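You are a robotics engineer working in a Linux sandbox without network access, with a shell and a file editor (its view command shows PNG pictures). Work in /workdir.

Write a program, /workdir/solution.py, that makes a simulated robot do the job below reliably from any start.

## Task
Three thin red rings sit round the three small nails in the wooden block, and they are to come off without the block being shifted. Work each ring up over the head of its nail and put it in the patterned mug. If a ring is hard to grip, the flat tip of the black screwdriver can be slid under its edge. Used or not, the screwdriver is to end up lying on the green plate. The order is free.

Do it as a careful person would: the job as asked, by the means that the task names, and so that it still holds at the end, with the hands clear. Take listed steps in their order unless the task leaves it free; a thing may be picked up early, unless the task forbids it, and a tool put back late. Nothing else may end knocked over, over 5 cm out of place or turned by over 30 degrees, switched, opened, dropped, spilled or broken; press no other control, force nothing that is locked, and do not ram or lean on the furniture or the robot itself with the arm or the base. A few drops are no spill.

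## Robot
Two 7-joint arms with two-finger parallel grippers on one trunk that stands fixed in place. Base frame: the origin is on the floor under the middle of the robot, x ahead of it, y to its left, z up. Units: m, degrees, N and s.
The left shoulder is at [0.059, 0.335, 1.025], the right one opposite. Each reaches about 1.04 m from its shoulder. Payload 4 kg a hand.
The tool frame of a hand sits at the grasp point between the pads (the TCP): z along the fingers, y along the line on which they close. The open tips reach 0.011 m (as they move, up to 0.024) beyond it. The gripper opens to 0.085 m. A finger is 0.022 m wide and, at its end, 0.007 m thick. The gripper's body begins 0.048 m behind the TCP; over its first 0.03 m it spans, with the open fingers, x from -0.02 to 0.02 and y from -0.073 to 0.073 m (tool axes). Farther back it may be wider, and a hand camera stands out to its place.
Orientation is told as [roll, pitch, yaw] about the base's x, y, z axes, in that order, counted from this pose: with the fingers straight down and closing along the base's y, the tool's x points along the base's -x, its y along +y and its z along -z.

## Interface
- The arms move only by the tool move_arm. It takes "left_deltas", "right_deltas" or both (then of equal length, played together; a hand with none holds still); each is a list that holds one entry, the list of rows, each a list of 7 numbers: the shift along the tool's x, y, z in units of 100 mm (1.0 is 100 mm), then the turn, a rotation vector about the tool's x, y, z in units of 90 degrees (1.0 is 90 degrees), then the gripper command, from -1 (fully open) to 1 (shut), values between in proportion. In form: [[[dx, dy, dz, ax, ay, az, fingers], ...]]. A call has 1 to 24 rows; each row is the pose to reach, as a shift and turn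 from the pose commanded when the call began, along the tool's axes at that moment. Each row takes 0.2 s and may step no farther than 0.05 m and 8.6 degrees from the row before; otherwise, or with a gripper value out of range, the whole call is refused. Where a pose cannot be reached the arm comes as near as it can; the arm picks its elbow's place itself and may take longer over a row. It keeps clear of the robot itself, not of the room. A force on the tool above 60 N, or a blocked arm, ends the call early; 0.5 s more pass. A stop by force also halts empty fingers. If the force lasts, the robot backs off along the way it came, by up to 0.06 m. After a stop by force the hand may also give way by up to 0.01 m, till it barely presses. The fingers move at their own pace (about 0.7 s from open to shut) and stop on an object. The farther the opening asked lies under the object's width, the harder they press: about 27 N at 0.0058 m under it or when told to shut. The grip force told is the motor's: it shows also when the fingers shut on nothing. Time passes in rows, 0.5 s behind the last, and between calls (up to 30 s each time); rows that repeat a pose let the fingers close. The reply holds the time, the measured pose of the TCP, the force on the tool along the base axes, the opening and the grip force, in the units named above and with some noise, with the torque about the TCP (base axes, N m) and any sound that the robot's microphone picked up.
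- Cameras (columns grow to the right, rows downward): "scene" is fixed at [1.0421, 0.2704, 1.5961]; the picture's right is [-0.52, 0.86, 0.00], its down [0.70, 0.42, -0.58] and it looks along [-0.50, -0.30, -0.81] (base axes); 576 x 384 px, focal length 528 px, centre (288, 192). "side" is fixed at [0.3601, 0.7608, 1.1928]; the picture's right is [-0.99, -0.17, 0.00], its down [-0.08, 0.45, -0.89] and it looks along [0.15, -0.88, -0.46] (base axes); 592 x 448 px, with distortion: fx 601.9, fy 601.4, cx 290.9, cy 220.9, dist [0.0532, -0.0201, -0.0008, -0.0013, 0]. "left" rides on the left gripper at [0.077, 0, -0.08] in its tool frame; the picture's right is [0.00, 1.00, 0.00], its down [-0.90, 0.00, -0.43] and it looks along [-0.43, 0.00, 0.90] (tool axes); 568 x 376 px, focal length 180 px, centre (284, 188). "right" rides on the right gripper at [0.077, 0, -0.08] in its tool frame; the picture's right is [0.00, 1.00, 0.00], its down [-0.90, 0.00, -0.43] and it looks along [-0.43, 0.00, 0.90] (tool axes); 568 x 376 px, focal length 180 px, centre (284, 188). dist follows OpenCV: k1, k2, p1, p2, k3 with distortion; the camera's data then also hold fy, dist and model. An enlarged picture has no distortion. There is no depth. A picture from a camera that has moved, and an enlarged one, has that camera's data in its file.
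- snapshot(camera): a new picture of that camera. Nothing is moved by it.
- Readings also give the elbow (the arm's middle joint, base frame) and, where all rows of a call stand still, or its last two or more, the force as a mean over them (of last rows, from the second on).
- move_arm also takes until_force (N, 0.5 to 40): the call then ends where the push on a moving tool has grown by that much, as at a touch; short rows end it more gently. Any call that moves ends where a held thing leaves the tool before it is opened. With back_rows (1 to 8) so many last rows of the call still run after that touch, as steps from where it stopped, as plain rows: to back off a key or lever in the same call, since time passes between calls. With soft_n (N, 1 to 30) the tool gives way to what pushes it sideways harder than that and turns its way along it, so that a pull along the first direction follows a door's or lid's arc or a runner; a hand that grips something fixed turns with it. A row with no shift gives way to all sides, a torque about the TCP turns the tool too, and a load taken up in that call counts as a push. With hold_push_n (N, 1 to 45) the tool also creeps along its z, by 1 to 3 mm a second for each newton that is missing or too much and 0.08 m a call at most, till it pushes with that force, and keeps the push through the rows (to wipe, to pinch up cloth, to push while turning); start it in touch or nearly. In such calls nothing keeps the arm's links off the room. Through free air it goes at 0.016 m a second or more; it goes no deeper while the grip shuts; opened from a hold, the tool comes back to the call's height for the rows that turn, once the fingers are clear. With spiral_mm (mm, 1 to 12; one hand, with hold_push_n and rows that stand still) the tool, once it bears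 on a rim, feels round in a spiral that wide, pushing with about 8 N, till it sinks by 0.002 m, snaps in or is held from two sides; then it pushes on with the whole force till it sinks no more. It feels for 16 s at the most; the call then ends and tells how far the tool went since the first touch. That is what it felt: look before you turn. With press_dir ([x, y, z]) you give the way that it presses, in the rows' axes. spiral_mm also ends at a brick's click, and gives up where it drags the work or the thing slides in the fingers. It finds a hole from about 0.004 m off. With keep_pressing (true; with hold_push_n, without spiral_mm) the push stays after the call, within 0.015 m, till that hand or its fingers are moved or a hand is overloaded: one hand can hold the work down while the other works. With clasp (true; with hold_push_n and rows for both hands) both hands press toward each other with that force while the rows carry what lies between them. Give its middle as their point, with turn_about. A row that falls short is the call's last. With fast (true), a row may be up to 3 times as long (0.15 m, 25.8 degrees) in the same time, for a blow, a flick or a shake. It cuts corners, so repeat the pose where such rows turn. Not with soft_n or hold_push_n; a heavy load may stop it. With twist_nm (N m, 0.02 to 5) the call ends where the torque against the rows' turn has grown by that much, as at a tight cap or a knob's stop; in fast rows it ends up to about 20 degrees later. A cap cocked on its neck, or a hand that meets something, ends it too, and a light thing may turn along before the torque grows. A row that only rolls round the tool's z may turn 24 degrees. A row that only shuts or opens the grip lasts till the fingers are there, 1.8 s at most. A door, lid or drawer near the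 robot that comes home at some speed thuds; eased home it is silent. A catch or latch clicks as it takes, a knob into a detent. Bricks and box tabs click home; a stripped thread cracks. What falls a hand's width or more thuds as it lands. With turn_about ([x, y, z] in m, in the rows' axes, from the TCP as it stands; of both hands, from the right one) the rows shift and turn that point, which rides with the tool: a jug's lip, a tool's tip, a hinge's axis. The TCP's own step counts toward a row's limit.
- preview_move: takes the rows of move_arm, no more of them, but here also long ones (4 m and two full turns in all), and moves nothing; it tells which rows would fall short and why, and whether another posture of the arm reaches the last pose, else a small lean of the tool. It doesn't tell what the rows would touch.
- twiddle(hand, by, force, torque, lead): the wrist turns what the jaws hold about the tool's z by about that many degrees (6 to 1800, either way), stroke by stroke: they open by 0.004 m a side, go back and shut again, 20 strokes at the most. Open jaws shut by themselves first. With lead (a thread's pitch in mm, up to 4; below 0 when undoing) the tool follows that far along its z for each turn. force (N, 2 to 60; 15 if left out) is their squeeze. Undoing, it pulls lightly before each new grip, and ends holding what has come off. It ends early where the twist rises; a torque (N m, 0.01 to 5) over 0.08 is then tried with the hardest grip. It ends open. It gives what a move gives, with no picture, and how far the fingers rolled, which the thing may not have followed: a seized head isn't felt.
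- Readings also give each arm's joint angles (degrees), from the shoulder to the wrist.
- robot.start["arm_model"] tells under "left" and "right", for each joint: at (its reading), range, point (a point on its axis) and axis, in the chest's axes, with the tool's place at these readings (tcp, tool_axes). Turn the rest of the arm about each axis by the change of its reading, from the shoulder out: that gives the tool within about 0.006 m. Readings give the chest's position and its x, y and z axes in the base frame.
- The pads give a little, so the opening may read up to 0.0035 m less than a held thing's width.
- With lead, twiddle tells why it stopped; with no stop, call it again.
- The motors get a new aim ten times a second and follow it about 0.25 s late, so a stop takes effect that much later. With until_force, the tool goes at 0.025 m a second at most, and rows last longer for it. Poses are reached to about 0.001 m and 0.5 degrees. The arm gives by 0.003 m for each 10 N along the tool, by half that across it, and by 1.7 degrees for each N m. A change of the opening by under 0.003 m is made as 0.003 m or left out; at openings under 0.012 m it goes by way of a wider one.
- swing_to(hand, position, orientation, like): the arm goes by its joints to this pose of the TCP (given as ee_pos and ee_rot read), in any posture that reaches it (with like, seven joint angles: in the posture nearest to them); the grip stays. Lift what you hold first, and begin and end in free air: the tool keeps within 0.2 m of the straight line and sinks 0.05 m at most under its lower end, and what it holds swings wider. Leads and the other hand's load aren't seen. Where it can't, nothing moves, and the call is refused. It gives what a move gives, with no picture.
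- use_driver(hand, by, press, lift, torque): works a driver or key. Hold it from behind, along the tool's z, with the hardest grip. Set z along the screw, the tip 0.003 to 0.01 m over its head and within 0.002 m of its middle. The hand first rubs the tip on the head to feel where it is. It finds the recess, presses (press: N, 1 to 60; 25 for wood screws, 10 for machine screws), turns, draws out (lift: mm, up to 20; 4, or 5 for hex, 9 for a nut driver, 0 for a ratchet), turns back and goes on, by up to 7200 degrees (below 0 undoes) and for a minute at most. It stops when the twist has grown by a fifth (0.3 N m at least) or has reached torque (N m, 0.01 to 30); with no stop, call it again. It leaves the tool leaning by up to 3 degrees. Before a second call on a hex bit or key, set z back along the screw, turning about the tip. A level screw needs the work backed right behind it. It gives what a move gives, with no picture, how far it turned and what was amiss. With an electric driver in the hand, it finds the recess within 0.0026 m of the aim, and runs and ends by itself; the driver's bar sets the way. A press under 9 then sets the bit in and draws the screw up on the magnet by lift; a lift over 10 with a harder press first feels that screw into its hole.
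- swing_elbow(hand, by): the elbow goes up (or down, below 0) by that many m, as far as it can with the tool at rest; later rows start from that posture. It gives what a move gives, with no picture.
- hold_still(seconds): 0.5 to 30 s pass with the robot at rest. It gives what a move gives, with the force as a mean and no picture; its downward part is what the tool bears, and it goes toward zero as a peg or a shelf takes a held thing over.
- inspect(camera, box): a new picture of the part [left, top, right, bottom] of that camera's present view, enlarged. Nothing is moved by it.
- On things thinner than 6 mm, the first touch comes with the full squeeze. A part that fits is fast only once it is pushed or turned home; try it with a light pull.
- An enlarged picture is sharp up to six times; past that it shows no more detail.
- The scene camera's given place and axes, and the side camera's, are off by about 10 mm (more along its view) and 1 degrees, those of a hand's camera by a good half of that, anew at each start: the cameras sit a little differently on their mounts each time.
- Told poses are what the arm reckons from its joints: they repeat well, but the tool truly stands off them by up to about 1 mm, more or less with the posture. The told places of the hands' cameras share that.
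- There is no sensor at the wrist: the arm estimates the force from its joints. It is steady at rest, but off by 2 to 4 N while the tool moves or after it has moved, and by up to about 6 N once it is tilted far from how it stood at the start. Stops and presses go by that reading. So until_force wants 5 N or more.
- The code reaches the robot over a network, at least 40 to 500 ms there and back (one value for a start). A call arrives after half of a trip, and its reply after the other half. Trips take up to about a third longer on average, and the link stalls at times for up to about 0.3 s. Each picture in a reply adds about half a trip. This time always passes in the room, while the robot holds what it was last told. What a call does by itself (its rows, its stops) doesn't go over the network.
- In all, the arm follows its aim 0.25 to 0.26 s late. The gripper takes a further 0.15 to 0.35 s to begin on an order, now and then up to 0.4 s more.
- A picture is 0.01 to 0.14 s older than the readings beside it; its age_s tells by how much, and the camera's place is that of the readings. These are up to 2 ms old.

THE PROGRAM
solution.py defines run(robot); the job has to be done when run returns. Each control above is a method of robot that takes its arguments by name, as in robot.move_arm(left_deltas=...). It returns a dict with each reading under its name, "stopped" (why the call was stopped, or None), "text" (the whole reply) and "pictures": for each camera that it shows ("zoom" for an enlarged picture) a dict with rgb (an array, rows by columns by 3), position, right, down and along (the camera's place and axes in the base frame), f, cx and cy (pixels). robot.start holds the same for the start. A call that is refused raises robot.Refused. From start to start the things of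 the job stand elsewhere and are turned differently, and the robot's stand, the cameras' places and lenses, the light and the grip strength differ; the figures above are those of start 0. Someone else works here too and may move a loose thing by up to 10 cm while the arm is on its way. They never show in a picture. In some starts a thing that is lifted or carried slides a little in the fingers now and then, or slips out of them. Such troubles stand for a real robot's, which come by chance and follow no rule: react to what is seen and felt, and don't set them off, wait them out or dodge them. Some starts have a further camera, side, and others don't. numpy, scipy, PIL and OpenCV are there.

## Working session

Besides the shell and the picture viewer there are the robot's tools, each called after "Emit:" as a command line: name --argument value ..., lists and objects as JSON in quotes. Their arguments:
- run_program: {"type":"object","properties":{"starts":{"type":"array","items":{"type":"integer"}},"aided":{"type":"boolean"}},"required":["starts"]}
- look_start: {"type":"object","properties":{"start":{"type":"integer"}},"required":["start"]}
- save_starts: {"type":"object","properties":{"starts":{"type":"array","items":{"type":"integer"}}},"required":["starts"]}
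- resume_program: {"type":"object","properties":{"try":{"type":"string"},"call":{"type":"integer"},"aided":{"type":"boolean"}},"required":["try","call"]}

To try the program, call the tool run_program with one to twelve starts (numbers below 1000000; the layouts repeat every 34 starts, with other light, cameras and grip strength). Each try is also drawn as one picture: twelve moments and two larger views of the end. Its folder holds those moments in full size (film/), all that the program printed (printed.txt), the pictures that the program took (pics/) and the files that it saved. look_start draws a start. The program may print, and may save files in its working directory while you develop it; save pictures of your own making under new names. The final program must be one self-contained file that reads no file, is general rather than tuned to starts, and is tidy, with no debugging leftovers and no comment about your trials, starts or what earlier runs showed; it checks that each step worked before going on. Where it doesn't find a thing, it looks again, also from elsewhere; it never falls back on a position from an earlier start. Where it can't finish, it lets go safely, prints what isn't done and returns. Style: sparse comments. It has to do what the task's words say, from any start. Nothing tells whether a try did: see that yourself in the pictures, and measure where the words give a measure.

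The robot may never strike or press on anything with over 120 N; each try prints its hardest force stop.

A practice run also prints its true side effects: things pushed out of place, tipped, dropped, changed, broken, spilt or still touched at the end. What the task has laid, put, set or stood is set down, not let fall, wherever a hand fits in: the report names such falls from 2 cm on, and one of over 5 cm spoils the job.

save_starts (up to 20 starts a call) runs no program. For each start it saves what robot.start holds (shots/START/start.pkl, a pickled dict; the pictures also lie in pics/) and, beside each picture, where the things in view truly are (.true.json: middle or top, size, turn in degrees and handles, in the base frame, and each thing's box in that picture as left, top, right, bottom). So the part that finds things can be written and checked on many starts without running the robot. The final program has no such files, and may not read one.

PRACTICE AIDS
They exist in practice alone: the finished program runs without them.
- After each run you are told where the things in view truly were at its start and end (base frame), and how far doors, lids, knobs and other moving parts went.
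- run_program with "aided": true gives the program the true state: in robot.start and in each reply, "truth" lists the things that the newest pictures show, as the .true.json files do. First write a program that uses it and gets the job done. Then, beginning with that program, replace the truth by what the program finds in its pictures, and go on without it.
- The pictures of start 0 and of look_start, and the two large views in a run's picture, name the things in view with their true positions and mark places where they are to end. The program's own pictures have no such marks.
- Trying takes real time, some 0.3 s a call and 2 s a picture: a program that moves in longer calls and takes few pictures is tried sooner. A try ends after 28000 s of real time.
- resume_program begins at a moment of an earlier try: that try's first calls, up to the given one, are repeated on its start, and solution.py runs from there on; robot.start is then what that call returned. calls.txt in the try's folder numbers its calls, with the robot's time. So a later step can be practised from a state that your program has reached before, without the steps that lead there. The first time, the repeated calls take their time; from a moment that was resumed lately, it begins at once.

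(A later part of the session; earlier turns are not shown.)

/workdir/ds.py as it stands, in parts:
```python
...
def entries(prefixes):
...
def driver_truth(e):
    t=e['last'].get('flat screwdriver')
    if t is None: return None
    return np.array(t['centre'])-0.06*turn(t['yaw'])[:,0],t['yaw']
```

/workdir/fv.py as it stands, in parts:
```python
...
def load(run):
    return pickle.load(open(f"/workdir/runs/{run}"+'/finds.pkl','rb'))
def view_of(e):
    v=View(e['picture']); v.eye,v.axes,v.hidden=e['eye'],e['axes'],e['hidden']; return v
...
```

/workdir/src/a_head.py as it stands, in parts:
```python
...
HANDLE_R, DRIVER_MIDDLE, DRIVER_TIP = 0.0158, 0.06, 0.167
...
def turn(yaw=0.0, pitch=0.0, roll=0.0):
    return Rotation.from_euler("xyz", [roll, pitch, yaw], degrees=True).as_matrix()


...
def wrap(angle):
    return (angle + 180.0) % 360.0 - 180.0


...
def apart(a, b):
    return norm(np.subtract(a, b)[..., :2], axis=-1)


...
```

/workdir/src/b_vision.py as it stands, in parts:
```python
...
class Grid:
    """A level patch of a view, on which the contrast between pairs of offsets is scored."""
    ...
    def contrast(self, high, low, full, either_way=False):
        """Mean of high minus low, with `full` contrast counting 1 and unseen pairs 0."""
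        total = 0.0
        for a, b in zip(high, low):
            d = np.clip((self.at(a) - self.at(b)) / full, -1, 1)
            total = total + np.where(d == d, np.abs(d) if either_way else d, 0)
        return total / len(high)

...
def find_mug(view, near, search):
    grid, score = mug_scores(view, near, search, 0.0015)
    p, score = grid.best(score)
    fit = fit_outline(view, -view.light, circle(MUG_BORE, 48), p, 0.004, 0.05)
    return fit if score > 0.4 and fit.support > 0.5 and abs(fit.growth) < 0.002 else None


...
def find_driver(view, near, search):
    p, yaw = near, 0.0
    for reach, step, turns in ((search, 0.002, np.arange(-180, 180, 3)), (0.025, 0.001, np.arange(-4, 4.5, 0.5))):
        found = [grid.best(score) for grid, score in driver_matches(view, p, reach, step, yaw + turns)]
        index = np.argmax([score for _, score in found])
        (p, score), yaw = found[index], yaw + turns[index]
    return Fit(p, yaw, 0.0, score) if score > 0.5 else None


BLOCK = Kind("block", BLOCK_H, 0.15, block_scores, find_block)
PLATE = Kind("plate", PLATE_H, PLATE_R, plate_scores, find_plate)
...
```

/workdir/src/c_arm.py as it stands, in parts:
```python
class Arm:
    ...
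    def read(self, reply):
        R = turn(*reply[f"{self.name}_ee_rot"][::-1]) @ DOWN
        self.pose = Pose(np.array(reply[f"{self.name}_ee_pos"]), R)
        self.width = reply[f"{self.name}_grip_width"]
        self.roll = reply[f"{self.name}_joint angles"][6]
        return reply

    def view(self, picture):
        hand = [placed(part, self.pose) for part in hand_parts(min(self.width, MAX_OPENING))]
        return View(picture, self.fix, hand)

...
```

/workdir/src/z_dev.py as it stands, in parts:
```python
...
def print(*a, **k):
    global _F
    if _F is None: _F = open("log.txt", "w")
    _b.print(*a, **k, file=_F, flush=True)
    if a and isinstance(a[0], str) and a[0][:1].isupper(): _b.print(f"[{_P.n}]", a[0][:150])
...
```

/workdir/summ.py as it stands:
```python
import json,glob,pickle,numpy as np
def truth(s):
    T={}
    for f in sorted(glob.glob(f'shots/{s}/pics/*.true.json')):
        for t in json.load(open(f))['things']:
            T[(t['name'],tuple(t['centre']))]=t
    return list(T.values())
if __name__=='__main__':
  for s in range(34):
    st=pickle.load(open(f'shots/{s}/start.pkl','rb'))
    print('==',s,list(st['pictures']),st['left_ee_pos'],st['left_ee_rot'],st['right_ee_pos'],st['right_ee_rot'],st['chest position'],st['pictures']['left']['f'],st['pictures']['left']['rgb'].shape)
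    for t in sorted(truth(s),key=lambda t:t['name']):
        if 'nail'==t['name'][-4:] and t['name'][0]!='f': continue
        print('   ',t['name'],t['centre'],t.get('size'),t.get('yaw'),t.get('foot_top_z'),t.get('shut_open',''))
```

```bash
cd /workdir && cat ev.py ds.py t3.py fv.py lg.sh old_driver.txt; ls runs; nproc
```

```text
# re-run one finder on the logged pictures: ev.py name run-prefix...
from fv import *
import time
name='find_'+sys.argv[1]; ims=[]; rows=[]
for pre in sys.argv[2:]:
  for d in sorted(glob.glob(f'runs/{pre}*')):
    try: L=pickle.load(open(d+'/finds.pkl','rb'))
    except Exception: continue
    for e in L:
        if e['name']!=name: continue
        out=globals()[name](view_of(e),e['near'],e['search']); t=true_of(e,None if out is None or name=='find_nail_head' else out.p)
        lab=d[5:].replace('start','')
        if name=='find_nail_head':
            if out is None: print(lab,e['n'],None); ims.append(draw(e,out,lab))
            continue
        if t is None: 
            if out is None: ims.append(draw(e,out,lab)); print(lab,e['n'],'None, no truth')
            else: rows.append([0,out.support,out.growth*1000])
            continue
        inside=np.abs(t[0]-e['near'])[:2].max()<e['search']
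        if out is None:
            if inside: print(lab,e['n'],e['search'],'MISS'); ims.append(draw(e,out,lab))
        else:
            err=((out.p-t[0])@turn(t[1] if name=='find_driver' else 0))[:2]*1000
            rows.append([norm(err),out.support,out.growth*1000])
            if norm(err)>{'find_plate':9,'find_driver':4,'find_block':6}.get(name,3.2) or name=='find_driver' and abs(wrap(out.yaw-t[1]))>4:
                print(lab,e['n'],e['search'],'ERR',err.round(1),round(wrap(out.yaw-t[1])),np.round(out[2:],4)); ims.append(draw(e,out,lab))
rows=np.array(rows)
if len(rows): print(len(rows),'err/support/growth percentiles 0 5 50 95 100\n',np.percentile(rows,[0,5,50,95,100],axis=0).round(2).T)
if ims: sheet(ims[:12])
from fv import *
def entries(prefixes):
    for pre in prefixes:
        for d in sorted(glob.glob(f'/workdir/runs/{pre}*')):
            try: L=pickle.load(open(d+'/finds.pkl','rb'))
            except Exception: continue
            seen=set(); last={}
            for e in L:
                for t in e['truth'] or []: last[t['name']]=t
                if e['n'] in seen: continue
                seen.add(e['n']); e['lab']=d.split('/')[-1].replace('start',''); e['last']=dict(last)
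                yield e
def driver_truth(e):
    t=e['last'].get('flat screwdriver')
    if t is None: return None
    return np.array(t['centre'])-0.06*turn(t['yaw'])[:,0],t['yaw']
import sys,time
exec(open('src/a_head.py').read()+open('src/b_vision.py').read())
from summ import *
import os
bad=0
for s in sorted(int(a) for a in os.listdir('shots')):
    st=pickle.load(open(f'shots/{s}/start.pkl','rb'))
    T={t['name']:t for t in truth(s)}
    views=[View(st['pictures']['scene'])]
    for h in ['left','right']:
        pose=Pose(np.array(st[h+'_ee_pos']),turn(*st[h+'_ee_rot'][::-1])@DOWN)
        views.append(View(st['pictures'][h],None,[placed(p,pose) for p in hand_parts(0.085)]))
    rows=[find_ring_row(v) for v in views]
    bc=np.array(T['blocking with nails']['centre']);bc[2]=0.749
    o=f'{s:3d} '+' '.join('none' if r is None else str(np.round((r[1]-bc)*1000).astype(int)) for r in rows)
    c=np.median([r[1] for r in rows if r is not None],axis=0); tz=c[2]-0.091
    def tr(n,off):
        t=T[n];a=np.radians(t['yaw']);return np.array(t['centre'])+off*np.array([np.cos(a),np.sin(a),0])
    t0=time.time()
    for n,f,z,off in (('plate',PLATE,PLATE_H,0),('mug',MUG,MUG_H,-0.016),('flat screwdriver',DRIVER,HANDLE_R,-0.06)):
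        P=likely_places(f,views,at_height(c,tz+z),0.48)
        e=[int(apart(p,tr(n,off))*1000) for p in P]
        o+=f' | {n[:5]} {e[0]}'+(f' BAD {e}' if e[0]>35 else '')
    print(o,round(time.time()-t0,1))
import sys,pickle,glob
exec(open('/workdir/src/a_head.py').read()+open('/workdir/src/b_vision.py').read())
KEY={"find_ring":"hose washer","find_mug":"mug","find_plate":"plate","find_driver":"flat screwdriver","find_block":"blocking with nails"}
def load(run):
    return pickle.load(open(f"/workdir/runs/{run}"+'/finds.pkl','rb'))
def view_of(e):
    v=View(e['picture']); v.eye,v.axes,v.hidden=e['eye'],e['axes'],e['hidden']; return v
def true_of(e,near=None):
    key=KEY.get(e['name'])
    if not e['truth'] or not key: return None
    c=[(np.array(t['centre'])+{"mug":-0.016,"flat screwdriver":-0.06}.get(key,0)*turn(t.get('yaw') or 0)[:,0],t.get('yaw')) for t in e['truth'] if t['name']==key]
    return min(c,key=lambda p:apart(p[0],e['near'] if near is None else near)) if c else None
OUT={"find_ring":circle(RING_R),"find_mug":circle(MUG_BORE),"find_plate":circle(PLATE_R,60),"find_driver":Outline(np.array([(x,s*np.interp(x,*HANDLE_PROFILE,right=0.003),0) for x in np.linspace(-0.047,0.165,30) for s in (-1,1)]),0,0),"find_block":block_outline(),"find_nail_head":circle(HEAD_R,12)}
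def draw(e,out,label=''):
    v=view_of(e); im=np.ascontiguousarray(e['picture']['rgb'][:,:,::-1])
    im=np.clip(255*(im/255.)**0.75,0,255).astype(np.uint8)
    cs=cv2.findContours(v.hidden,cv2.RETR_LIST,cv2.CHAIN_APPROX_SIMPLE)[0]; cv2.drawContours(im,cs,-1,(255,128,0),1)
    if out is not None:
        p,yaw=(np.array(out),0) if e['name']=='find_nail_head' else (out[0],out[1])
        for u in v.project(OUT[e['name']].points@turn(yaw).T+p): cv2.circle(im,tuple(int(round(a)) for a in u),1,(0,255,0),-1)
    cv2.drawMarker(im,tuple(int(a) for a in np.clip(v.project(e['near']),-1e4,1e4)),(0,255,255),cv2.MARKER_CROSS,8)
    s=min(480/im.shape[1],380/im.shape[0],1); im=cv2.resize(im,None,fx=s,fy=s,interpolation=cv2.INTER_AREA)
    c=np.zeros((380,480,3),np.uint8); c[:im.shape[0],:im.shape[1]]=im[:380,:480]
    cv2.putText(c,f"{label} {e['n']} {e['name'][5:]} {e['search']}",(3,14),0,0.5,(0,255,255),1); return c
def sheet(ims,name='/workdir/v/fv.png',n=4):
    n=min(n,len(ims))
    while len(ims)%n: ims.append(ims[0]*0)
    cv2.imwrite(name,np.vstack([np.hstack(ims[i:i+n]) for i in range(0,len(ims),n)]))
if __name__=='__main__':
    ims=[]
    for a in sys.argv[1:]:
        if not a.isdigit(): L=load(a); run=a; continue
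        ims+=[draw(e,e['out'],run) for e in L if e['n']==int(a)][:2]
    sheet(ims)
#!/bin/bash
# lg.sh run from to : compact log between call numbers
awk -v a=$2 -v b=$3 '{ if (match($0,/^  \[[0-9]+\]/)) n=substr($0,4,RLENGTH-4)+0; if (n>=a && n<=b) print }' /workdir/runs/$1/log.txt | sed 's/ rows=[0-9]*//; s/g=None //; s/ F=\[[^]]*\]//; s/ yaw=-\?0.0//; s/ ([0-9.]*s)$//; s/stopped in row//; s/([a-z]* hand)//' | awk '!(/preview/ && p){print} {p=/preview/}' | cut -c1-${4:-140}
def driver_score(grid, yaw):
    """A dark handle bounded on all four sides, with a thin shaft in line with it."""
    def line(start, end, y, n=4):
        return np.linspace((start, y, 0), (end, y, 0), n) @ turn(yaw).T

    bounds = [grid.contrast(line(-0.032, 0.02, 0.009 * side), line(-0.032, 0.02, 0.022 * side), 0.5)
              for side in (-1, 1)]
    bounds.append(grid.contrast(line(-0.037, -0.02, 0, 2), line(-0.056, -0.066, 0, 2), 0.5))
    bounds += [grid.contrast(line(0.04, 0.052, 0, 2), line(0.072, 0.085, 0.011 * side, 2), 0.5)
               for side in (-1, 1)]
    shaft = [grid.contrast(line(0.075, 0.16, 0, 6), line(0.075, 0.16, 0.009 * side, 6), 0.25, True)
             for side in (-1, 1)]
    return 0.45 * np.min(bounds, axis=0) + 0.3 * np.mean(bounds, axis=0) + 0.25 * np.minimum(*shaft)


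def driver_scores(view, near, search, step):
    grid = Grid(view, view.black, near, search, DRIVER_TIP + 0.01, step)
    return grid, np.max([driver_score(grid, yaw) for yaw in range(0, 360, 10)], axis=0)


def find_driver(view, near, search):
    grid, handle = Grid(view, view.black, near, search, DRIVER_TIP + 0.01, 0.002), handle_outline()
    p, score, yaw = max((grid.best(driver_score(grid, yaw) + grid.edge(handle, 0.003, 0.3, yaw)) + (yaw,)
                         for yaw in range(0, 360, 3)), key=lambda found: found[1])
    fit = fit_outline(view, view.black, handle, p, 0.005, 0.1, yaw)
    return fit if score > 1.0 and fit.support > 0.6 and abs(fit.growth) < 0.003 else None


003_start0
006_start0
007_start0
007_start10
008_start0
009_start0
010_start0
010_start9
011_start1
011_start12
011_start17
011_start3
011_start33
011_start4
012_start35
012_start37
012_start38
012_start46
012_start51
012_start67
013_start36
013_start39
013_start40
013_start41
013_start42
013_start43
013_start44
013_start45
013_start46
013_start47
014_start46
015_start46
2
```

```bash
cd /workdir && (timeout 560 python t3.py > v/t3.txt 2>&1; grep -c . v/t3.txt; grep BAD v/t3.txt; tail -3 v/t3.txt)
```

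```text
74
  1 [-14  -2  -9] [ 0 -1  7] [ 5  4 -5] | plate 5 | mug 3 | flat  275 BAD [275, 4, 123] 2.0
 17 [ -8   4 -11] [ 3 -4 -2] [ 2 -4  8] | plate 2 | mug 3 | flat  266 BAD [266, 371, 6] 2.1
 33 [-5 19 15] [ 0 -3 -2] [-2 -2 -1] | plate 10 | mug 5 | flat  67 BAD [67, 4, 142] 2.6
 38 [-27  17  13] [ 4 -4 -1] [-7  4 -2] | plate 16 | mug 24 | flat  161 BAD [161, 9, 135] 2.1
 47 [ -1 -17   8] [  7  -4 -11] [ 0  0 -8] | plate 6 | mug 6 | flat  207 BAD [207, 10, 68] 2.5
 48 [-4 17 -2] [ 4 -2  7] [ 2  1 -5] | plate 14 | mug 9 | flat  129 BAD [129, 9, 206] 2.5
 49 [-13 -14  -8] [ 6  4 -5] [-3  7  7] | plate 9 | mug 8 | flat  140 BAD [140, 9, 236] 1.8
 51 [-12 -20 -11] [-10 -11  14] [ 2 -1  0] | plate 16 | mug 8 | flat  254 BAD [254, 405, 25] 2.0
 52 [-12   5   8] [ 5 -3 -1] [ 3  4 -9] | plate 14 | mug 7 | flat  114 BAD [114, 11, 187] 1.7
 65 [ 20  -9 -23] [-1 -1  1] [-2  2  1] | plate 9 | mug 2 | flat  42 BAD [42, 154, 186] 1.8
106 [14  5 -2] none [-4 -1 13] | plate 16 | mug 5 | flat  183 BAD [183, 113, 115] 1.6
174 [-15  -3   1] [-10  -3   5] [ 4 -1 -8] | plate 5 | mug 9 | flat  11 2.6
208 [-1 12 -2] [-5 -6 -4] [ 0 -6 -1] | plate 4 | mug 2 | flat  2 2.6
242 [ 13 -16 -13] [ -6  -5 -11] [-8  7 17] | plate 7 | mug 10 | flat  5 2.6
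```

```bash
cd /workdir && grep -h "mount" runs/013*/log.txt | cut -c1-200; python t9.py 2>&1 | tail -20; cat t9.py
```

```text
  mount 12 [-1.6  0.5 -3.1] [0.03 0.52 0.14] rings [[0.6292, 0.0214, 0.7489], [0.5726, 0.078, 0.7489], [0.5161, 0.1347, 0.7489]] miss 0.28
  mount 12 [-1.7  0.5 -3.1] [0.04 0.52 0.14] rings [[0.6292, 0.0214, 0.749], [0.5726, 0.078, 0.749], [0.5161, 0.1347, 0.749]] miss 0.28
  mount 12 [-3.9 -2.3 -5.9] [0.07 0.38 0.06] rings [[0.6287, 0.0222, 0.7501], [0.5721, 0.0786, 0.7501], [0.5154, 0.1352, 0.7501]] miss 0.12
  mount 12 [-3.9 -2.3 -5.9] [0.07 0.39 0.05] rings [[0.6287, 0.0223, 0.7501], [0.5721, 0.0786, 0.7501], [0.5154, 0.1352, 0.7501]] miss 0.11
  mount 12 [-7.5  0.5 -0.4] [ 0.55 -0.36 -0.23] rings [[0.5947, -0.0134, 0.7485], [0.5376, 0.0426, 0.7485], [0.4803, 0.099, 0.7485]] miss 0.25
  mount 12 [-7.5  0.6 -0.4] [ 0.55 -0.36 -0.23] rings [[0.5947, -0.0134, 0.7485], [0.5376, 0.0426, 0.7485], [0.4803, 0.099, 0.7485]] miss 0.25
  mount 12 [ -8.4  -0.2 -13.4] [0.01 0.31 0.01] rings [[0.5931, -0.014, 0.7491], [0.5364, 0.0424, 0.7491], [0.4797, 0.0991, 0.7491]] miss 0.13
  mount 12 [ -8.4  -0.2 -13.4] [0.   0.31 0.03] rings [[0.5931, -0.014, 0.7491], [0.5364, 0.0424, 0.7491], [0.4798, 0.0991, 0.7491]] miss 0.13
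  mount 12 [ 1.4 -0.   3.3] [ 0.39 -0.27 -0.11] rings [[0.5176, 0.1341, 0.7493], [0.5739, 0.0771, 0.7493], [0.6301, 0.0203, 0.7493]] miss 0.23
  mount 12 [ 1.4 -0.1  3.3] [ 0.38 -0.28 -0.11] rings [[0.5176, 0.1341, 0.7492], [0.5739, 0.0771, 0.7492], [0.6301, 0.0203, 0.7492]] miss 0.24
  mount 12 [2.1 2.9 3.2] [0.35 0.26 0.47] rings [[0.516, 0.1338, 0.7489], [0.573, 0.0777, 0.7489], [0.6301, 0.0216, 0.7489]] miss 0.46
  mount 12 [2.1 3.  3.2] [0.37 0.26 0.47] rings [[0.516, 0.1338, 0.7489], [0.573, 0.0777, 0.7489], [0.6302, 0.0217, 0.7489]] miss 0.48
  mount 12 [-3.3  4.1 -2.6] [-0.16 -0.14 -0.21] rings [[0.5937, -0.0132, 0.7485], [0.537, 0.0432, 0.7485], [0.4803, 0.1, 0.7485]] miss 0.18
  mount 12 [-3.3  4.1 -2.6] [-0.16 -0.14 -0.22] rings [[0.5937, -0.0131, 0.7486], [0.537, 0.0432, 0.7486], [0.4803, 0.1, 0.7486]] miss 0.16
  mount 12 [1.3 1.6 8.6] [ 0.3  -0.29 -0.14] rings [[0.5931, -0.0149, 0.7491], [0.5362, 0.0415, 0.7491], [0.4794, 0.098, 0.7491]] miss 0.2
  mount 12 [1.3 1.6 8.6] [ 0.3  -0.29 -0.13] rings [[0.5931, -0.0149, 0.7491], [0.5362, 0.0415, 0.7491], [0.4794, 0.098, 0.7491]] miss 0.19
  mount 12 [ 0.6 -0.6 -9.4] [-0.22 -0.35 -0.39] rings [[0.56, 0.0209, 0.749], [0.5029, 0.077, 0.749], [0.446, 0.133, 0.749]] miss 0.44
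  mount 12 [ 0.6 -0.6 -9.4] [-0.21 -0.36 -0.39] rings [[0.56, 0.0209, 0.749], [0.5029, 0.077, 0.749], [0.446, 0.133, 0.749]] miss 0.45
  mount 12 [ 2.  -5.  -1.6] [-0.46 -0.33 -0.26] rings [[0.5599, 0.0207, 0.7461], [0.5036, 0.0779, 0.7461], [0.4475, 0.1348, 0.7461]] miss 0.2
  mount 12 [ 2.1 -5.  -1.6] [-0.46 -0.34 -0.25] rings [[0.5598, 0.0207, 0.7461], [0.5036, 0.0779, 0.7461], [0.4476, 0.1349, 0.7461]] miss 0.2
  mount 12 [-6.  -0.2  1.1] [-0.09  0.39  0.12] rings [[0.5587, 0.0221, 0.7486], [0.5022, 0.0785, 0.7486], [0.4456, 0.1353, 0.7486]] miss 0.16
  mount 12 [-6.  -0.1  1.1] [-0.08  0.4   0.1 ] rings [[0.5587, 0.0221, 0.7486], [0.5022, 0.0785, 0.7486], [0.4456, 0.1353, 0.7486]] miss 0.18
  mount 12 [-2.7  3.2 -1.1] [-0.38 -0.49 -0.21] rings [[0.5581, 0.0209, 0.7498], [0.5013, 0.0771, 0.7498], [0.4445, 0.1335, 0.7498]] miss 0.2
  mount 12 [-2.7  3.2 -1.1] [-0.38 -0.5  -0.21] rings [[0.558, 0.0209, 0.7498], [0.5013, 0.0771, 0.7498], [0.4445, 0.1335, 0.7498]] miss 0.19
  mount 12 [ 3.3 -0.7 -1. ] [-0.24  0.1  -0.07] rings [[0.4792, 0.0988, 0.749], [0.5365, 0.0427, 0.749], [0.5938, -0.0131, 0.749]] miss 0.17
  mount 12 [ 3.3 -0.7 -1. ] [-0.25  0.09 -0.07] rings [[0.4792, 0.0988, 0.749], [0.5365, 0.0427, 0.749], [0.5938, -0.0131, 0.749]] miss 0.15
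  mount 12 [-1.  -1.6 -2.9] [-0.39  0.44  0.04] rings [[0.4803, 0.0993, 0.7487], [0.5371, 0.0424, 0.7487], [0.5935, -0.0139, 0.7487]] miss 0.34
  mount 12 [-1.  -1.6 -2.9] [-0.39  0.44  0.04] rings [[0.4803, 0.0993, 0.7487], [0.5371, 0.0424, 0.7487], [0.5935, -0.0139, 0.7487]] miss 0.33
  mount 12 [0.8 2.1 8.1] [-1.11  0.04 -0.6 ] rings [[0.6299, 0.0224, 0.7481], [0.5731, 0.0788, 0.7481], [0.5163, 0.1353, 0.7481]] miss 0.28
  mount 12 [0.8 2.1 8.2] [-1.1   0.03 -0.58] rings [[0.6299, 0.0224, 0.7481], [0.5731, 0.0788, 0.7481], [0.5163, 0.1353, 0.7481]] miss 0.29
  mount 12 [2.5 2.7 0.2] [ 0.49 -0.23 -0.29] rings [[0.6286, 0.0213, 0.7488], [0.5721, 0.078, 0.7488], [0.5156, 0.1349, 0.7488]] miss 0.25
  mount 12 [2.5 2.7 0.2] [ 0.49 -0.23 -0.29] rings [[0.6286, 0.0213, 0.7489], [0.5721, 0.078, 0.7489], [0.5156, 0.1349, 0.7489]] miss 0.25
  mount 12 [ 0.8 -1.2  5.7] [ 0.16 -0.05 -0.19] rings [[0.5164, 0.1338, 0.7487], [0.573, 0.0773, 0.7487], [0.6294, 0.0207, 0.7487]] miss 0.17
  mount 12 [ 0.8 -1.2  5.7] [ 0.16 -0.04 -0.2 ] rings [[0.5164, 0.1338, 0.7487], [0.573, 0.0773, 0.7487], [0.6294, 0.0207, 0.7487]] miss 0.17
  mount 12 [ 0.9 -7.4 11. ] [ 0.35  0.06 -0.17] rings [[0.6301, 0.0215, 0.7491], [0.5735, 0.078, 0.7491], [0.5166, 0.1347, 0.7491]] miss 0.24
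  mount 12 [ 0.9 -7.4 11. ] [ 0.34  0.07 -0.17] rings [[0.6301, 0.0215, 0.7491], [0.5735, 0.078, 0.7491], [0.5166, 0.1347, 0.7491]] miss 0.24
  mount 12 [-6.1 -2.4 -5. ] [-0.39  0.59  0.05] rings [[0.5933, -0.0142, 0.7485], [0.5366, 0.0422, 0.7485], [0.4799, 0.0988, 0.7485]] miss 0.23
  mount 12 [-6.1 -2.4 -5. ] [-0.4   0.59  0.05] rings [[0.5933, -0.0142, 0.7485], [0.5367, 0.0422, 0.7485], [0.4799, 0.0988, 0.7485]] miss 0.24
  mount 12 [  4.3  -4.9 -16.1] [-0.52 -0.06 -0.16] rings [[0.5938, -0.0146, 0.7497], [0.5374, 0.0421, 0.7497], [0.4811, 0.099, 0.7497]] miss 0.26
  mount 12 [  4.4  -4.9 -16.2] [-0.52 -0.07 -0.16] rings [[0.5938, -0.0146, 0.7498], [0.5374, 0.0421, 0.7498], [0.4811, 0.099, 0.7498]] miss 0.26
start35 87 eye z 0.8619 head err [3.3 1.9] ring err [0.5 1.8] ring true z 0.751 [0.747, 0.755] 9 est z 0.7548 nail ([0.629, -0.049, 0.761], 0.0) gr -0.18
start35 111 eye z 0.862 head err [2.4 1.7] ring err [0.1 1.7] ring true z 0.751 [0.748, 0.755] 7 est z 0.7548 nail ([0.573, 0.007, 0.761], 0.0) gr -0.12
start35 161 eye z 0.8618 head err [3.4 1.8] ring err [0.2 1.8] ring true z 0.751 [0.748, 0.754] 5 est z 0.7548 nail ([0.516, 0.064, 0.761], 0.0) gr -0.1
start35 184 eye z 0.8617 head err [2.5 2.3] ring err [-0.4  1.8] ring true z 0.751 [0.747, 0.755] 7 est z 0.7548 nail ([0.516, 0.064, 0.761], 0.0) gr -0.16
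start37 70 eye z 0.8565 head err [1.5 0.9] ring err [-0.4  0.7] ring true z 0.75 [0.747, 0.752] 3 est z 0.7498 nail ([0.594, -0.014, 0.761], -0.0) gr -0.22
start37 94 eye z 0.857 head err [1.5 1.1] ring err [-1.   1.3] ring true z 0.75 [0.747, 0.752] 3 est z 0.7498 nail ([0.537, 0.043, 0.761], 0.0) gr -0.16
start37 118 eye z 0.8566 head err [1.  0.8] ring err [-1.6  0.9] ring true z 0.751 [0.748, 0.755] 6 est z 0.7498 nail ([0.481, 0.099, 0.761], 0.0) gr -0.18
start38 60 eye z 0.8508 head err [ 1.6 -1.3] ring err [-0.3 -1.5] ring true z 0.751 [0.748, 0.754] 5 est z 0.7484 nail ([0.36, -0.43, 0.761], -0.0) gr -0.12
start38 88 eye z 0.8509 head err [ 1.5 -0.1] ring err [-0.1  0.3] ring true z 0.75 [0.747, 0.752] 4 est z 0.7484 nail ([0.36, -0.35, 0.761], 0.0) gr -0.13
start38 112 eye z 0.8508 head err [ 1.9 -0.4] ring err [-0.1 -0.1] ring true z 0.75 [0.747, 0.752] 2 est z 0.7484 nail ([0.36, -0.27, 0.761], 0.0) gr -0.2
start46 119 eye z 0.8381 head err [2.6 1. ] ring err [0.2 0.8] ring true z 0.75 [0.747, 0.753] 6 est z 0.75 nail ([0.573, 0.078, 0.761], 0.0) gr -0.11
start46 144 eye z 0.8382 head err [3.3 1. ] ring err [0.6 1. ] ring true z 0.75 [0.748, 0.753] 3 est z 0.75 nail ([0.517, 0.134, 0.761], 0.0) gr -0.19
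start46 168 eye z 0.8382 head err [2.7 0.9] ring err [0.7 1.5] ring true z 0.75 [0.747, 0.753] 4 est z 0.75 nail ([0.631, 0.021, 0.761], -0.0) gr -0.11
start46 190 eye z 0.8386 head err [2.7 1. ] ring err [-0.6  1.6] ring true z 0.75 [0.747, 0.753] 4 est z 0.75 nail ([0.631, 0.021, 0.761], -0.0) gr -0.07
start51 70 eye z 0.8402 head err [ 0.4 -0. ] ring err [-2.3 -0.2] ring true z 0.75 [0.748, 0.753] 3 est z 0.7491 nail ([0.445, 0.134, 0.761], 0.0) gr -0.21
start51 94 eye z 0.8395 head err [ 0.7 -0.6] ring err [-1.  -0.4] ring true z 0.749 [0.747, 0.751] 0 est z 0.7491 nail ([0.502, 0.078, 0.761], -0.0) gr -0.21
start51 118 eye z 0.8395 head err [ 0.1 -0.9] ring err [-2.3 -0.7] ring true z 0.75 [0.748, 0.753] 3 est z 0.7491 nail ([0.559, 0.021, 0.761], -0.0) gr -0.18
start67 71 eye z 0.852 head err [ 0.7 -0.5] ring err [-1.3 -0.2] ring true z 0.75 [0.747, 0.752] 3 est z 0.749 nail ([0.559, 0.021, 0.761], 0.0) gr -0.11
start67 95 eye z 0.8516 head err [ 1.4 -0.3] ring err [-1.3 -0.2] ring true z 0.75 [0.747, 0.753] 5 est z 0.749 nail ([0.502, 0.078, 0.761], -0.0) gr -0.08
start67 119 eye z 0.8524 head err [1.  0.3] ring err [-0.1 -0.6] ring true z 0.749 [0.747, 0.752] 2 est z 0.749 nail ([0.445, 0.134, 0.761], 0.0) gr -0.14
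from fv import *
np.set_printoptions(suppress=True,linewidth=170)
for run in ['012_start35','012_start37','012_start38','012_start46','012_start51','012_start67']:
    L=load(run)
    for e in L:
        if e['name']=='find_nail_head' and e['out'] is not None:
            r=[q for q in L if q['n']==e['n'] and q['name']=='find_ring'][0]
            v=view_of(e); h=np.array(e['out'])
            ns=[t for t in e['truth'] if 'nail' in t['name'] and 'block' not in t['name']]
            t=min(ns,key=lambda t:apart(t['centre'],h)) if ns else None
            rt=min([t for t in e['truth'] if t['name']=='hose washer'],key=lambda t:apart(t['centre'],h))
            ax=at_height(v.eye-h,0); ax/=norm(ax); ay=np.cross(UP,ax); B=np.array([ax,ay])
            # depth of head from its apparent size
            f=fit_outline(v,v.grey,circle(HEAD_R,24,0.001),h,0.0015,0.08)
            print(run[4:],e['n'],'eye z',v.eye[2].round(4),'head err',None if t is None else (B@(h-t['centre'])*1000).round(1),'ring err',(B@(r['out'][0]-rt['centre'])*1000).round(1),'ring true z',rt['centre'][2],rt['foot_top_z'],rt['tilt'],'est z',r['out'][0][2].round(4),'nail',None if t is None else (t['centre'],t['now']),'gr',round(f.growth*1000,2))
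```

```bash
cd /workdir && python - <<'E'
from ds import *
import time
# list of find_driver entries
for pre in ['011','012','013']:
    n=0
    for d in sorted(glob.glob(f'runs/{pre}*')):
        try: L=pickle.load(open(d+'/finds.pkl','rb'))
        except Exception as x: print(d,x); continue
        print(d,[(e['n'],e['search']) for e in L if e['name']=='find_driver'][:40])
E
```

```text
runs/011_start1 [(19, 0.02), (26, 0.02), (46, 0.02), (47, 0.13), (87, 0.02), (88, 0.13), (91, 0.04), (92, 0.04), (93, 0.04), (96, 0.02), (97, 0.13), (100, 0.04), (101, 0.04), (102, 0.04), (105, 0.02), (106, 0.13), (109, 0.04), (110, 0.04), (111, 0.04), (114, 0.02), (115, 0.13), (118, 0.04), (119, 0.04), (120, 0.04), (123, 0.02), (124, 0.13), (127, 0.04), (128, 0.04), (129, 0.04), (132, 0.02), (133, 0.13), (136, 0.04), (137, 0.04), (138, 0.04), (141, 0.02), (142, 0.13), (145, 0.04), (146, 0.04), (147, 0.04), (150, 0.02)]
runs/011_start12 [(19, 0.02), (20, 0.13), (23, 0.04), (34, 0.02)]
runs/011_start17 [(19, 0.02), (27, 0.02), (44, 0.02), (45, 0.13), (48, 0.02), (49, 0.13), (52, 0.04), (53, 0.04), (54, 0.04), (57, 0.02), (58, 0.13), (61, 0.04), (62, 0.04), (63, 0.04), (66, 0.02), (67, 0.13), (70, 0.04), (71, 0.04), (72, 0.04), (75, 0.02), (76, 0.13), (79, 0.04), (80, 0.04), (81, 0.04), (84, 0.02), (85, 0.13), (88, 0.04), (89, 0.04), (90, 0.04), (93, 0.02), (94, 0.13), (97, 0.04), (98, 0.04), (99, 0.04), (102, 0.02), (103, 0.13), (106, 0.04), (107, 0.04), (108, 0.04), (111, 0.02)]
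runs/011_start3 [(19, 0.02), (25, 0.02)]
runs/011_start33 [(19, 0.02), (25, 0.02), (26, 0.13), (29, 0.02), (34, 0.02), (35, 0.13), (53, 0.02), (54, 0.13), (57, 0.02), (58, 0.13), (61, 0.04), (62, 0.04), (63, 0.04), (66, 0.02), (67, 0.13), (70, 0.04), (71, 0.04), (72, 0.04), (75, 0.02), (76, 0.13), (79, 0.04), (80, 0.04), (81, 0.04), (85, 0.02), (86, 0.13), (89, 0.04), (90, 0.04), (91, 0.04), (94, 0.02), (95, 0.13), (98, 0.04), (99, 0.04), (100, 0.04), (103, 0.02), (104, 0.13), (107, 0.04), (108, 0.04), (109, 0.04), (112, 0.02), (113, 0.13)]
runs/011_start4 [(19, 0.02), (20, 0.13), (23, 0.04), (24, 0.04), (25, 0.04), (29, 0.02), (30, 0.13), (33, 0.04), (34, 0.04), (35, 0.04), (38, 0.02), (39, 0.13), (49, 0.02), (57, 0.02), (63, 0.02), (64, 0.13), (74, 0.02), (75, 0.13), (78, 0.04), (79, 0.04), (80, 0.04), (83, 0.02), (84, 0.13), (87, 0.04), (88, 0.04), (89, 0.04), (92, 0.02), (93, 0.13), (103, 0.02), (104, 0.13), (113, 0.02), (114, 0.13), (117, 0.04), (118, 0.04), (119, 0.04), (122, 0.02), (123, 0.13), (126, 0.04), (127, 0.04), (128, 0.04)]
runs/012_start35 [(20, 0.02), (26, 0.02), (44, 0.02)]
runs/012_start37 [(20, 0.02), (26, 0.02), (44, 0.02)]
runs/012_start38 [(20, 0.02), (26, 0.02), (48, 0.02)]
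runs/012_start46 [(20, 0.02), (26, 0.02), (37, 0.02), (38, 0.13), (44, 0.02), (56, 0.02), (62, 0.02), (76, 0.02), (77, 0.13), (83, 0.02)]
runs/012_start51 [(20, 0.02), (26, 0.02), (44, 0.02)]
runs/012_start67 [(20, 0.02), (26, 0.02), (45, 0.02)]
runs/013_start36 [(20, 0.02), (26, 0.02), (44, 0.02)]
runs/013_start39 [(20, 0.02), (26, 0.02), (45, 0.02)]
runs/013_start40 [(20, 0.02), (26, 0.02), (44, 0.02)]
runs/013_start41 [(20, 0.02), (26, 0.02), (44, 0.02)]
runs/013_start42 [(20, 0.02), (26, 0.02), (44, 0.02)]
runs/013_start43 [(20, 0.02), (26, 0.02), (45, 0.02)]
runs/013_start44 [(20, 0.02), (26, 0.02), (44, 0.02)]
runs/013_start45 [(20, 0.02), (26, 0.02), (44, 0.02)]
runs/013_start46 [(20, 0.02), (26, 0.02), (47, 0.02)]
runs/013_start47 [(20, 0.02), (26, 0.02), (44, 0.02)]
```

```bash
cd /workdir && cat > t11.py <<'E'
from ds import *
import time
def old_score(view,p,yaw):
    black=3*view.grey-view.light
    grid=Grid(view,black,p,0.002,DRIVER_TIP+0.01,0.002)
    def line(start, end, y, n=4):
        return np.linspace((start, y, 0), (end, y, 0), n) @ turn(yaw).T
    bounds = [grid.contrast(line(-0.032, 0.02, 0.009 * side), line(-0.032, 0.02, 0.022 * side), 0.5) for side in (-1, 1)]
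    bounds.append(grid.contrast(line(-0.037, -0.02, 0, 2), line(-0.056, -0.066, 0, 2), 0.5))
    bounds += [grid.contrast(line(0.04, 0.052, 0, 2), line(0.072, 0.085, 0.011 * side, 2), 0.5) for side in (-1, 1)]
    return np.array([b[1,1] for b in bounds])
src=open('src/b_vision.py').read()
exec(src[src.index('def find_driver'):src.index('BLOCK = Kind')].replace('score > 0.5','score > 0.4'))
res=[]
for e in entries(sys.argv[1:]):
    if e['name']!='find_driver': continue
    t=driver_truth(e); v=view_of(e)
    out=find_driver(v,e['near'],e['search'])
    inside=t is not None and np.abs(t[0]-e['near'])[:2].max()<e['search']
    if out is None:
        if inside: print(e['lab'],e['n'],e['search'],'MISS slant',round(apart(v.eye,t[0])/(v.eye[2]-t[0][2]),2),flush=True); res.append((e,None,'MISS'))
        continue
    d=apart(out.p,t[0]) if t else 9
    ok=d<0.012 and abs(wrap(out.yaw-t[1]))<8
    print(e['lab'],e['n'],e['search'],'ok' if ok else 'FALSE',round(d,3),round(out.support,2),old_score(v,out.p,out.yaw).round(2),'slant',round(apart(v.eye,out.p)/(v.eye[2]-out.p[2]),2),flush=True)
    if not ok and out.support>0.5: res.append((e,out,'F%.2f'%out.support))
pickle.dump([(e,None if o is None else tuple(o),l) for e,o,l in res],open('v/t11_%s.pkl'%sys.argv[1],'wb'))
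E
(timeout 570 python t11.py 011_start1 > v/a.txt &) ; timeout 570 python t11.py 011_start3 011_start4 012 013 > v/b.txt; sleep 20; cat v/a.txt v/b.txt | awk '{print}' | cut -c1-110 | head -150
```

```text
011_1 19 0.02 MISS slant 0.1
011_1 26 0.02 FALSE 0.016 0.42 [ 0.9  -0.29  1.    1.    0.04] slant 0.27
011_1 46 0.02 ok 0.002 0.88 [-0.69 -0.25  0.87  0.2   0.16] slant 0.37
011_1 47 0.13 ok 0.003 0.88 [-0.74 -0.24  1.    0.04  0.09] slant 0.37
011_1 87 0.02 MISS slant 0.85
011_1 88 0.13 MISS slant 0.84
011_1 96 0.02 MISS slant 1.24
011_1 97 0.13 MISS slant 1.24
011_1 105 0.02 ok 0.002 0.89 [-0.56 -0.31  1.    0.1   0.02] slant 0.12
011_1 106 0.13 ok 0.002 0.88 [-0.61 -0.28  1.    0.07  0.05] slant 0.12
011_1 110 0.04 FALSE 0.582 0.64 [ 0.13  0.66  1.   -0.65  1.  ] slant 1.67
011_1 111 0.04 ok 0.002 0.88 [-0.63 -0.38  1.    0.11  0.03] slant 0.11
011_1 114 0.02 ok 0.002 0.85 [-0.15 -0.92  0.73  0.07 -0.15] slant 0.43
011_1 115 0.13 ok 0.002 0.85 [-0.34 -0.85  0.7   0.06 -0.05] slant 0.43
011_1 123 0.02 MISS slant 0.92
011_1 124 0.13 MISS slant 0.92
011_1 132 0.02 ok 0.002 0.8 [-0.32 -0.77  0.24 -0.08 -0.26] slant 0.84
011_1 133 0.13 ok 0.002 0.79 [-0.09 -0.74  0.56 -0.41 -0.55] slant 0.84
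011_1 141 0.02 MISS slant 1.24
011_1 142 0.13 MISS slant 1.24
011_1 150 0.02 ok 0.001 0.9 [-0.56 -0.31  1.    0.07  0.07] slant 0.12
011_1 151 0.13 ok 0.002 0.88 [-0.66 -0.39  1.    0.06  0.06] slant 0.12
011_1 155 0.04 FALSE 0.581 0.6 [-0.42  0.81  1.   -0.81  1.  ] slant 1.67
011_1 156 0.04 ok 0.002 0.88 [-0.67 -0.37  1.    0.06  0.03] slant 0.12
011_1 159 0.02 ok 0.002 0.86 [-0.31 -0.85  0.7   0.   -0.11] slant 0.43
011_1 160 0.13 ok 0.002 0.84 [-0.32 -0.84  0.71 -0.03 -0.1 ] slant 0.43
011_1 168 0.02 MISS slant 0.91
011_1 169 0.13 MISS slant 0.91
011_1 177 0.02 ok 0.002 0.79 [-0.09 -0.85  0.7  -0.28 -0.47] slant 0.84
011_1 178 0.13 ok 0.001 0.81 [-0.12 -0.68  0.54 -0.1  -0.26] slant 0.84
011_1 186 0.02 MISS slant 1.24
011_1 187 0.13 MISS slant 1.24
011_1 195 0.02 ok 0.001 0.87 [-0.62 -0.35  1.    0.04  0.05] slant 0.12
011_1 196 0.13 ok 0.001 0.89 [-0.61 -0.4   1.   -0.04 -0.01] slant 0.12
011_1 200 0.04 FALSE 0.582 0.57 [-0.3   0.73  1.   -0.63  1.  ] slant 1.66
011_1 201 0.04 ok 0.002 0.88 [-0.59 -0.33  1.    0.1   0.05] slant 0.12
011_1 204 0.02 ok 0.003 0.83 [-0.3  -0.93  0.77  0.02 -0.1 ] slant 0.43
011_1 205 0.13 ok 0.002 0.85 [-0.31 -0.91  0.64  0.03 -0.09] slant 0.43
011_1 213 0.02 MISS slant 0.91
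011_1 214 0.13 MISS slant 0.91
011_1 222 0.02 ok 0.001 0.8 [-0.25 -0.72  0.38 -0.13 -0.26] slant 0.84
011_1 223 0.13 ok 0.003 0.76 [-0.07 -0.92  0.68 -0.3  -0.44] slant 0.85
011_1 231 0.02 MISS slant 1.24
011_1 232 0.13 MISS slant 1.24
011_1 240 0.02 ok 0.001 0.9 [-0.6  -0.35  1.    0.11  0.1 ] slant 0.12
011_1 241 0.13 ok 0.001 0.88 [-0.63 -0.38  1.    0.07  0.09] slant 0.12
011_1 245 0.04 FALSE 0.582 0.62 [ 0.16  0.68  1.   -0.91  1.  ] slant 1.66
011_1 246 0.04 ok 0.002 0.88 [-0.67 -0.38  1.    0.1   0.02] slant 0.11
011_1 249 0.02 ok 0.002 0.85 [-0.35 -0.83  0.73  0.05 -0.1 ] slant 0.43
011_1 250 0.13 ok 0.003 0.84 [-0.55 -0.85  0.58  0.04 -0.  ] slant 0.43
011_1 258 0.02 MISS slant 0.92
011_1 259 0.13 MISS slant 0.92
011_1 267 0.02 ok 0.002 0.81 [-0.08 -0.87  0.62 -0.06 -0.26] slant 0.84
011_1 268 0.13 ok 0.002 0.76 [-0.24 -0.67  0.22 -0.17 -0.34] slant 0.84
011_1 276 0.02 MISS slant 1.24
011_1 277 0.13 MISS slant 1.24
011_1 285 0.02 ok 0.001 0.88 [-0.58 -0.27  1.    0.12  0.09] slant 0.12
011_1 286 0.13 ok 0.001 0.88 [-0.64 -0.34  1.   -0.02  0.02] slant 0.12
011_1 290 0.04 FALSE 0.581 0.61 [-0.23  0.8   1.   -0.82  1.  ] slant 1.66
011_1 291 0.04 ok 0.002 0.88 [-0.6  -0.34  1.    0.1   0.07] slant 0.12
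011_1 294 0.02 ok 0.003 0.85 [-0.5  -0.85  0.62  0.05  0.02] slant 0.44
011_1 295 0.13 ok 0.002 0.83 [-0.11 -0.9   0.72  0.1  -0.1 ] slant 0.43
011_1 300 0.04 ok 0.005 0.88 [-0.37 -0.87  0.62 -0.01 -0.04] slant 0.43
011_1 303 0.02 MISS slant 0.91
011_1 304 0.13 MISS slant 0.91
011_1 312 0.02 ok 0.001 0.79 [-0.21 -0.71  0.36 -0.12 -0.28] slant 0.84
011_1 313 0.13 ok 0.002 0.78 [-0.07 -0.77  0.54 -0.43 -0.53] slant 0.84
011_1 321 0.02 MISS slant 1.24
011_1 322 0.13 MISS slant 1.24
011_12 19 0.02 ok 0.003 0.61 [1. 1. 1. 1. 1.] slant 0.13
011_12 20 0.13 ok 0.004 0.6 [1.   0.99 1.   0.94 1.  ] slant 0.13
011_12 23 0.04 ok 0.003 0.69 [1. 1. 1. 1. 1.] slant 0.13
011_12 34 0.02 ok 0.003 0.5 [0.78 0.79 1.   1.   1.  ] slant 0.56
011_17 19 0.02 ok 0.001 0.85 [1. 1. 1. 1. 1.] slant 0.11
011_17 27 0.02 ok 0.004 0.81 [1. 1. 1. 1. 1.] slant 0.36
011_17 44 0.02 ok 0.007 0.82 [-0.41  0.05  1.    0.02  0.38] slant 0.38
011_17 45 0.13 ok 0.007 0.79 [-0.22 -0.02  0.9  -0.14  0.09] slant 0.38
011_17 48 0.02 ok 0.004 0.72 [-0.17 -0.05  0.28  0.04  0.3 ] slant 0.1
011_17 49 0.13 ok 0.001 0.72 [-0.57 -0.04  0.46 -0.01  0.3 ] slant 0.1
011_17 52 0.04 FALSE 0.578 0.67 [-0.42 -0.94  0.56 -0.49  1.  ] slant 1.68
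011_17 53 0.04 ok 0.004 0.72 [-0.51 -0.05  0.53 -0.11  0.21] slant 0.1
011_17 57 0.02 ok 0.005 0.81 [ 0.21 -0.4   0.47  0.21  0.22] slant 0.31
011_17 58 0.13 ok 0.005 0.81 [ 0.12 -0.49  0.34  0.13  0.06] slant 0.31
011_17 61 0.04 FALSE 0.579 0.79 [ 0.87 -0.1   0.57  0.97  0.28] slant 1.35
011_17 66 0.02 FALSE 0.019 0.76 [-0.2  -0.48  0.99 -0.09 -0.63] slant 0.91
011_17 67 0.13 FALSE 0.017 0.75 [-0.07 -0.29  0.78 -0.11 -0.62] slant 0.91
011_17 72 0.04 FALSE 0.024 0.73 [-0.07 -0.44  0.56 -0.09 -0.59] slant 0.91
011_17 75 0.02 MISS slant 0.95
011_17 76 0.13 MISS slant 0.95
011_17 81 0.04 FALSE 0.369 0.43 [ 0.6   0.26  1.   -0.33  0.12] slant 0.35
011_17 84 0.02 FALSE 0.016 0.64 [-0.18 -0.81  0.47  0.21 -0.25] slant 1.12
011_17 85 0.13 FALSE 0.016 0.63 [-0.28 -0.48  0.5   0.28 -0.03] slant 1.12
011_17 88 0.04 FALSE 0.578 0.62 [-1.   -0.07  1.   -0.26  0.83] slant 0.53
011_17 89 0.04 FALSE 0.03 0.58 [-0.23 -0.77  0.85 -0.03 -0.53] slant 1.14
011_17 93 0.02 ok 0.005 0.77 [-0.25 -0.04  0.44  0.04  0.3 ] slant 0.1
011_17 94 0.13 ok 0.001 0.72 [-0.25 -0.2   0.44 -0.09  0.26] slant 0.1
011_17 97 0.04 FALSE 0.575 0.67 [-0.06 -0.88  0.55 -0.25  1.  ] slant 1.68
011_17 98 0.04 ok 0.003 0.75 [-0.58 -0.05  0.5  -0.02  0.27] slant 0.1
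011_17 102 0.02 ok 0.005 0.81 [ 0.16 -0.42  0.52  0.21  0.23] slant 0.31
011_17 103 0.13 ok 0.004 0.76 [ 0.05 -0.62  0.43  0.13  0.01] slant 0.31
011_17 106 0.04 FALSE 0.576 0.74 [-1.   -0.71  1.   -1.    1.  ] slant 1.34
011_17 111 0.02 FALSE 0.018 0.75 [-0.13 -0.47  0.47 -0.09 -0.7 ] slant 0.91
011_17 112 0.13 FALSE 0.02 0.72 [ 0.02 -0.3   1.   -0.13 -0.73] slant 0.92
011_17 116 0.04 FALSE 0.027 0.72 [ 0.08 -0.48  1.   -0.22 -0.67] slant 0.92
011_17 117 0.04 FALSE 0.587 0.49 [ 0.18  1.    1.   -0.09  1.  ] slant 0.8
011_17 120 0.02 MISS slant 0.96
011_17 121 0.13 MISS slant 0.96
011_17 126 0.04 FALSE 0.369 0.42 [ 0.45  0.47  1.   -0.27  0.14] slant 0.34
011_17 129 0.02 FALSE 0.016 0.63 [-0.2  -0.82  0.47  0.22 -0.24] slant 1.12
011_17 130 0.13 FALSE 0.016 0.66 [-0.34 -0.64  0.6   0.2  -0.03] slant 1.12
011_17 133 0.04 FALSE 0.577 0.59 [-1.    0.06  1.   -0.25  0.9 ] slant 0.53
011_17 134 0.04 FALSE 0.024 0.6 [-0.25 -0.87  0.55  0.2  -0.29] slant 1.12
011_17 138 0.02 ok 0.002 0.74 [-0.09 -0.28  0.43  0.19  0.47] slant 0.09
011_17 139 0.13 ok 0.001 0.74 [-0.36 -0.21  0.44 -0.16  0.22] slant 0.09
011_17 142 0.04 FALSE 0.578 0.73 [-0.67 -1.    0.62 -0.7   1.  ] slant 1.68
011_17 154 0.13 FALSE 0.581 0.51 [-0.73  1.    0.03  0.3   1.  ] slant 0.49
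011_17 191 0.13 FALSE 0.626 0.44 [0.48 0.74 0.36 0.59 1.  ] slant 0.24
011_17 200 0.13 FALSE 0.581 0.54 [-0.36  0.77  1.    1.    1.  ] slant 0.39
011_17 203 0.04 FALSE 0.579 0.52 [-0.12  0.91  1.    0.05  1.  ] slant 0.37
011_17 204 0.04 FALSE 0.019 0.42 [0.44 0.8  1.   0.75 0.78] slant 1.29
011_17 208 0.02 FALSE 0.59 0.48 [-0.01 -0.05  1.   -0.03  0.08] slant 0.7
011_17 209 0.13 FALSE 0.585 0.51 [-0.27  1.    1.    0.35  1.  ] slant 0.71
011_17 216 0.02 FALSE 0.728 0.47 [-0.44  0.81  0.72  0.05  0.04] slant 0.42
011_17 217 0.13 FALSE 0.568 0.48 [ 1.    0.95 -0.86  1.    1.  ] slant 0.3
011_17 220 0.02 FALSE 0.681 0.51 [-0.17  0.76  0.79  0.    0.  ] slant 0.07
011_17 230 0.13 FALSE 0.597 0.5 [-0.34  0.59 -0.26  0.44  0.79] slant 0.51
011_17 233 0.04 FALSE 0.578 0.53 [-1.   -0.44  1.   -0.35  0.56] slant 0.45
011_17 251 0.04 FALSE 0.358 0.41 [ 0.37  0.06  1.   -0.16 -0.93] slant 0.69
011_17 257 0.13 FALSE 0.566 0.54 [ 0.18  0.91  0.97  1.   -0.68] slant 1.36
011_17 260 0.04 FALSE 0.563 0.74 [ 1.   -0.52  1.    0.11  0.36] slant 1.35
011_17 262 0.04 FALSE 0.564 0.58 [-0.57  0.93  1.    1.   -1.  ] slant 1.36
011_17 265 0.02 FALSE 0.68 0.49 [-0.06  0.53  0.7   0.51  0.52] slant 0.08
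011_17 266 0.13 FALSE 0.662 0.43 [-0.2   0.72 -0.05  0.4   0.85] slant 0.2
011_17 271 0.04 FALSE 0.595 0.42 [ 0.17  0.2  -0.13  0.7   1.  ] slant 0.29
011_17 275 0.13 FALSE 0.598 0.46 [-0.07  0.09  0.05  0.66  0.8 ] slant 0.51
011_17 279 0.04 FALSE 0.578 0.51 [-1.   -0.27  1.    0.49 -0.1 ] slant 0.45
011_17 302 0.13 FALSE 0.565 0.52 [ 0.42  0.46  0.57 -0.68  1.  ] slant 1.36
011_17 305 0.04 FALSE 0.557 0.73 [-0.94 -0.88  1.    0.01  1.  ] slant 1.33
011_3 19 0.02 ok 0.002 0.6 [0.9  0.86 1.   1.   1.  ] slant 0.07
011_3 25 0.02 ok 0.004 0.65 [1.   0.62 1.   1.   0.99] slant 0.39
011_33 19 0.02 ok 0.0 0.79 [0.94 0.88 1.   1.   1.  ] slant 0.07
011_33 25 0.02 ok 0.003 0.69 [0.81 0.61 1.   1.   1.  ] slant 0.46
011_33 26 0.13 FALSE 0.048 0.51 [ 0.35 -0.51 -1.    0.65 -1.  ] slant 0.63
011_33 29 0.02 ok 0.001 0.63 [0.85 0.86 1.   1.   1.  ] slant 0.07
011_33 34 0.02 ok 0.003 0.7 [0.77 0.76 1.   1.   1.  ] slant 0.47
011_33 35 0.13 ok 0.003 0.64 [0.76 0.64 1.   1.   1.  ] slant 0.47
011_33 53 0.02 ok 0.004 0.84 [-0.7  -0.17  0.49  0.06  0.2 ] slant 0.34
011_33 54 0.13 ok 0.004 0.87 [-0.78 -0.16  0.49  0.06  0.14] slant 0.34
011_33 57 0.02 ok 0.0 0.88 [-0.74 -0.01  0.71  0.11  0.28] slant 0.08
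011_33 58 0.13 ok 0.0 0.86 [-0.75 -0.12  0.58  0.15  0.27] slant 0.08
```

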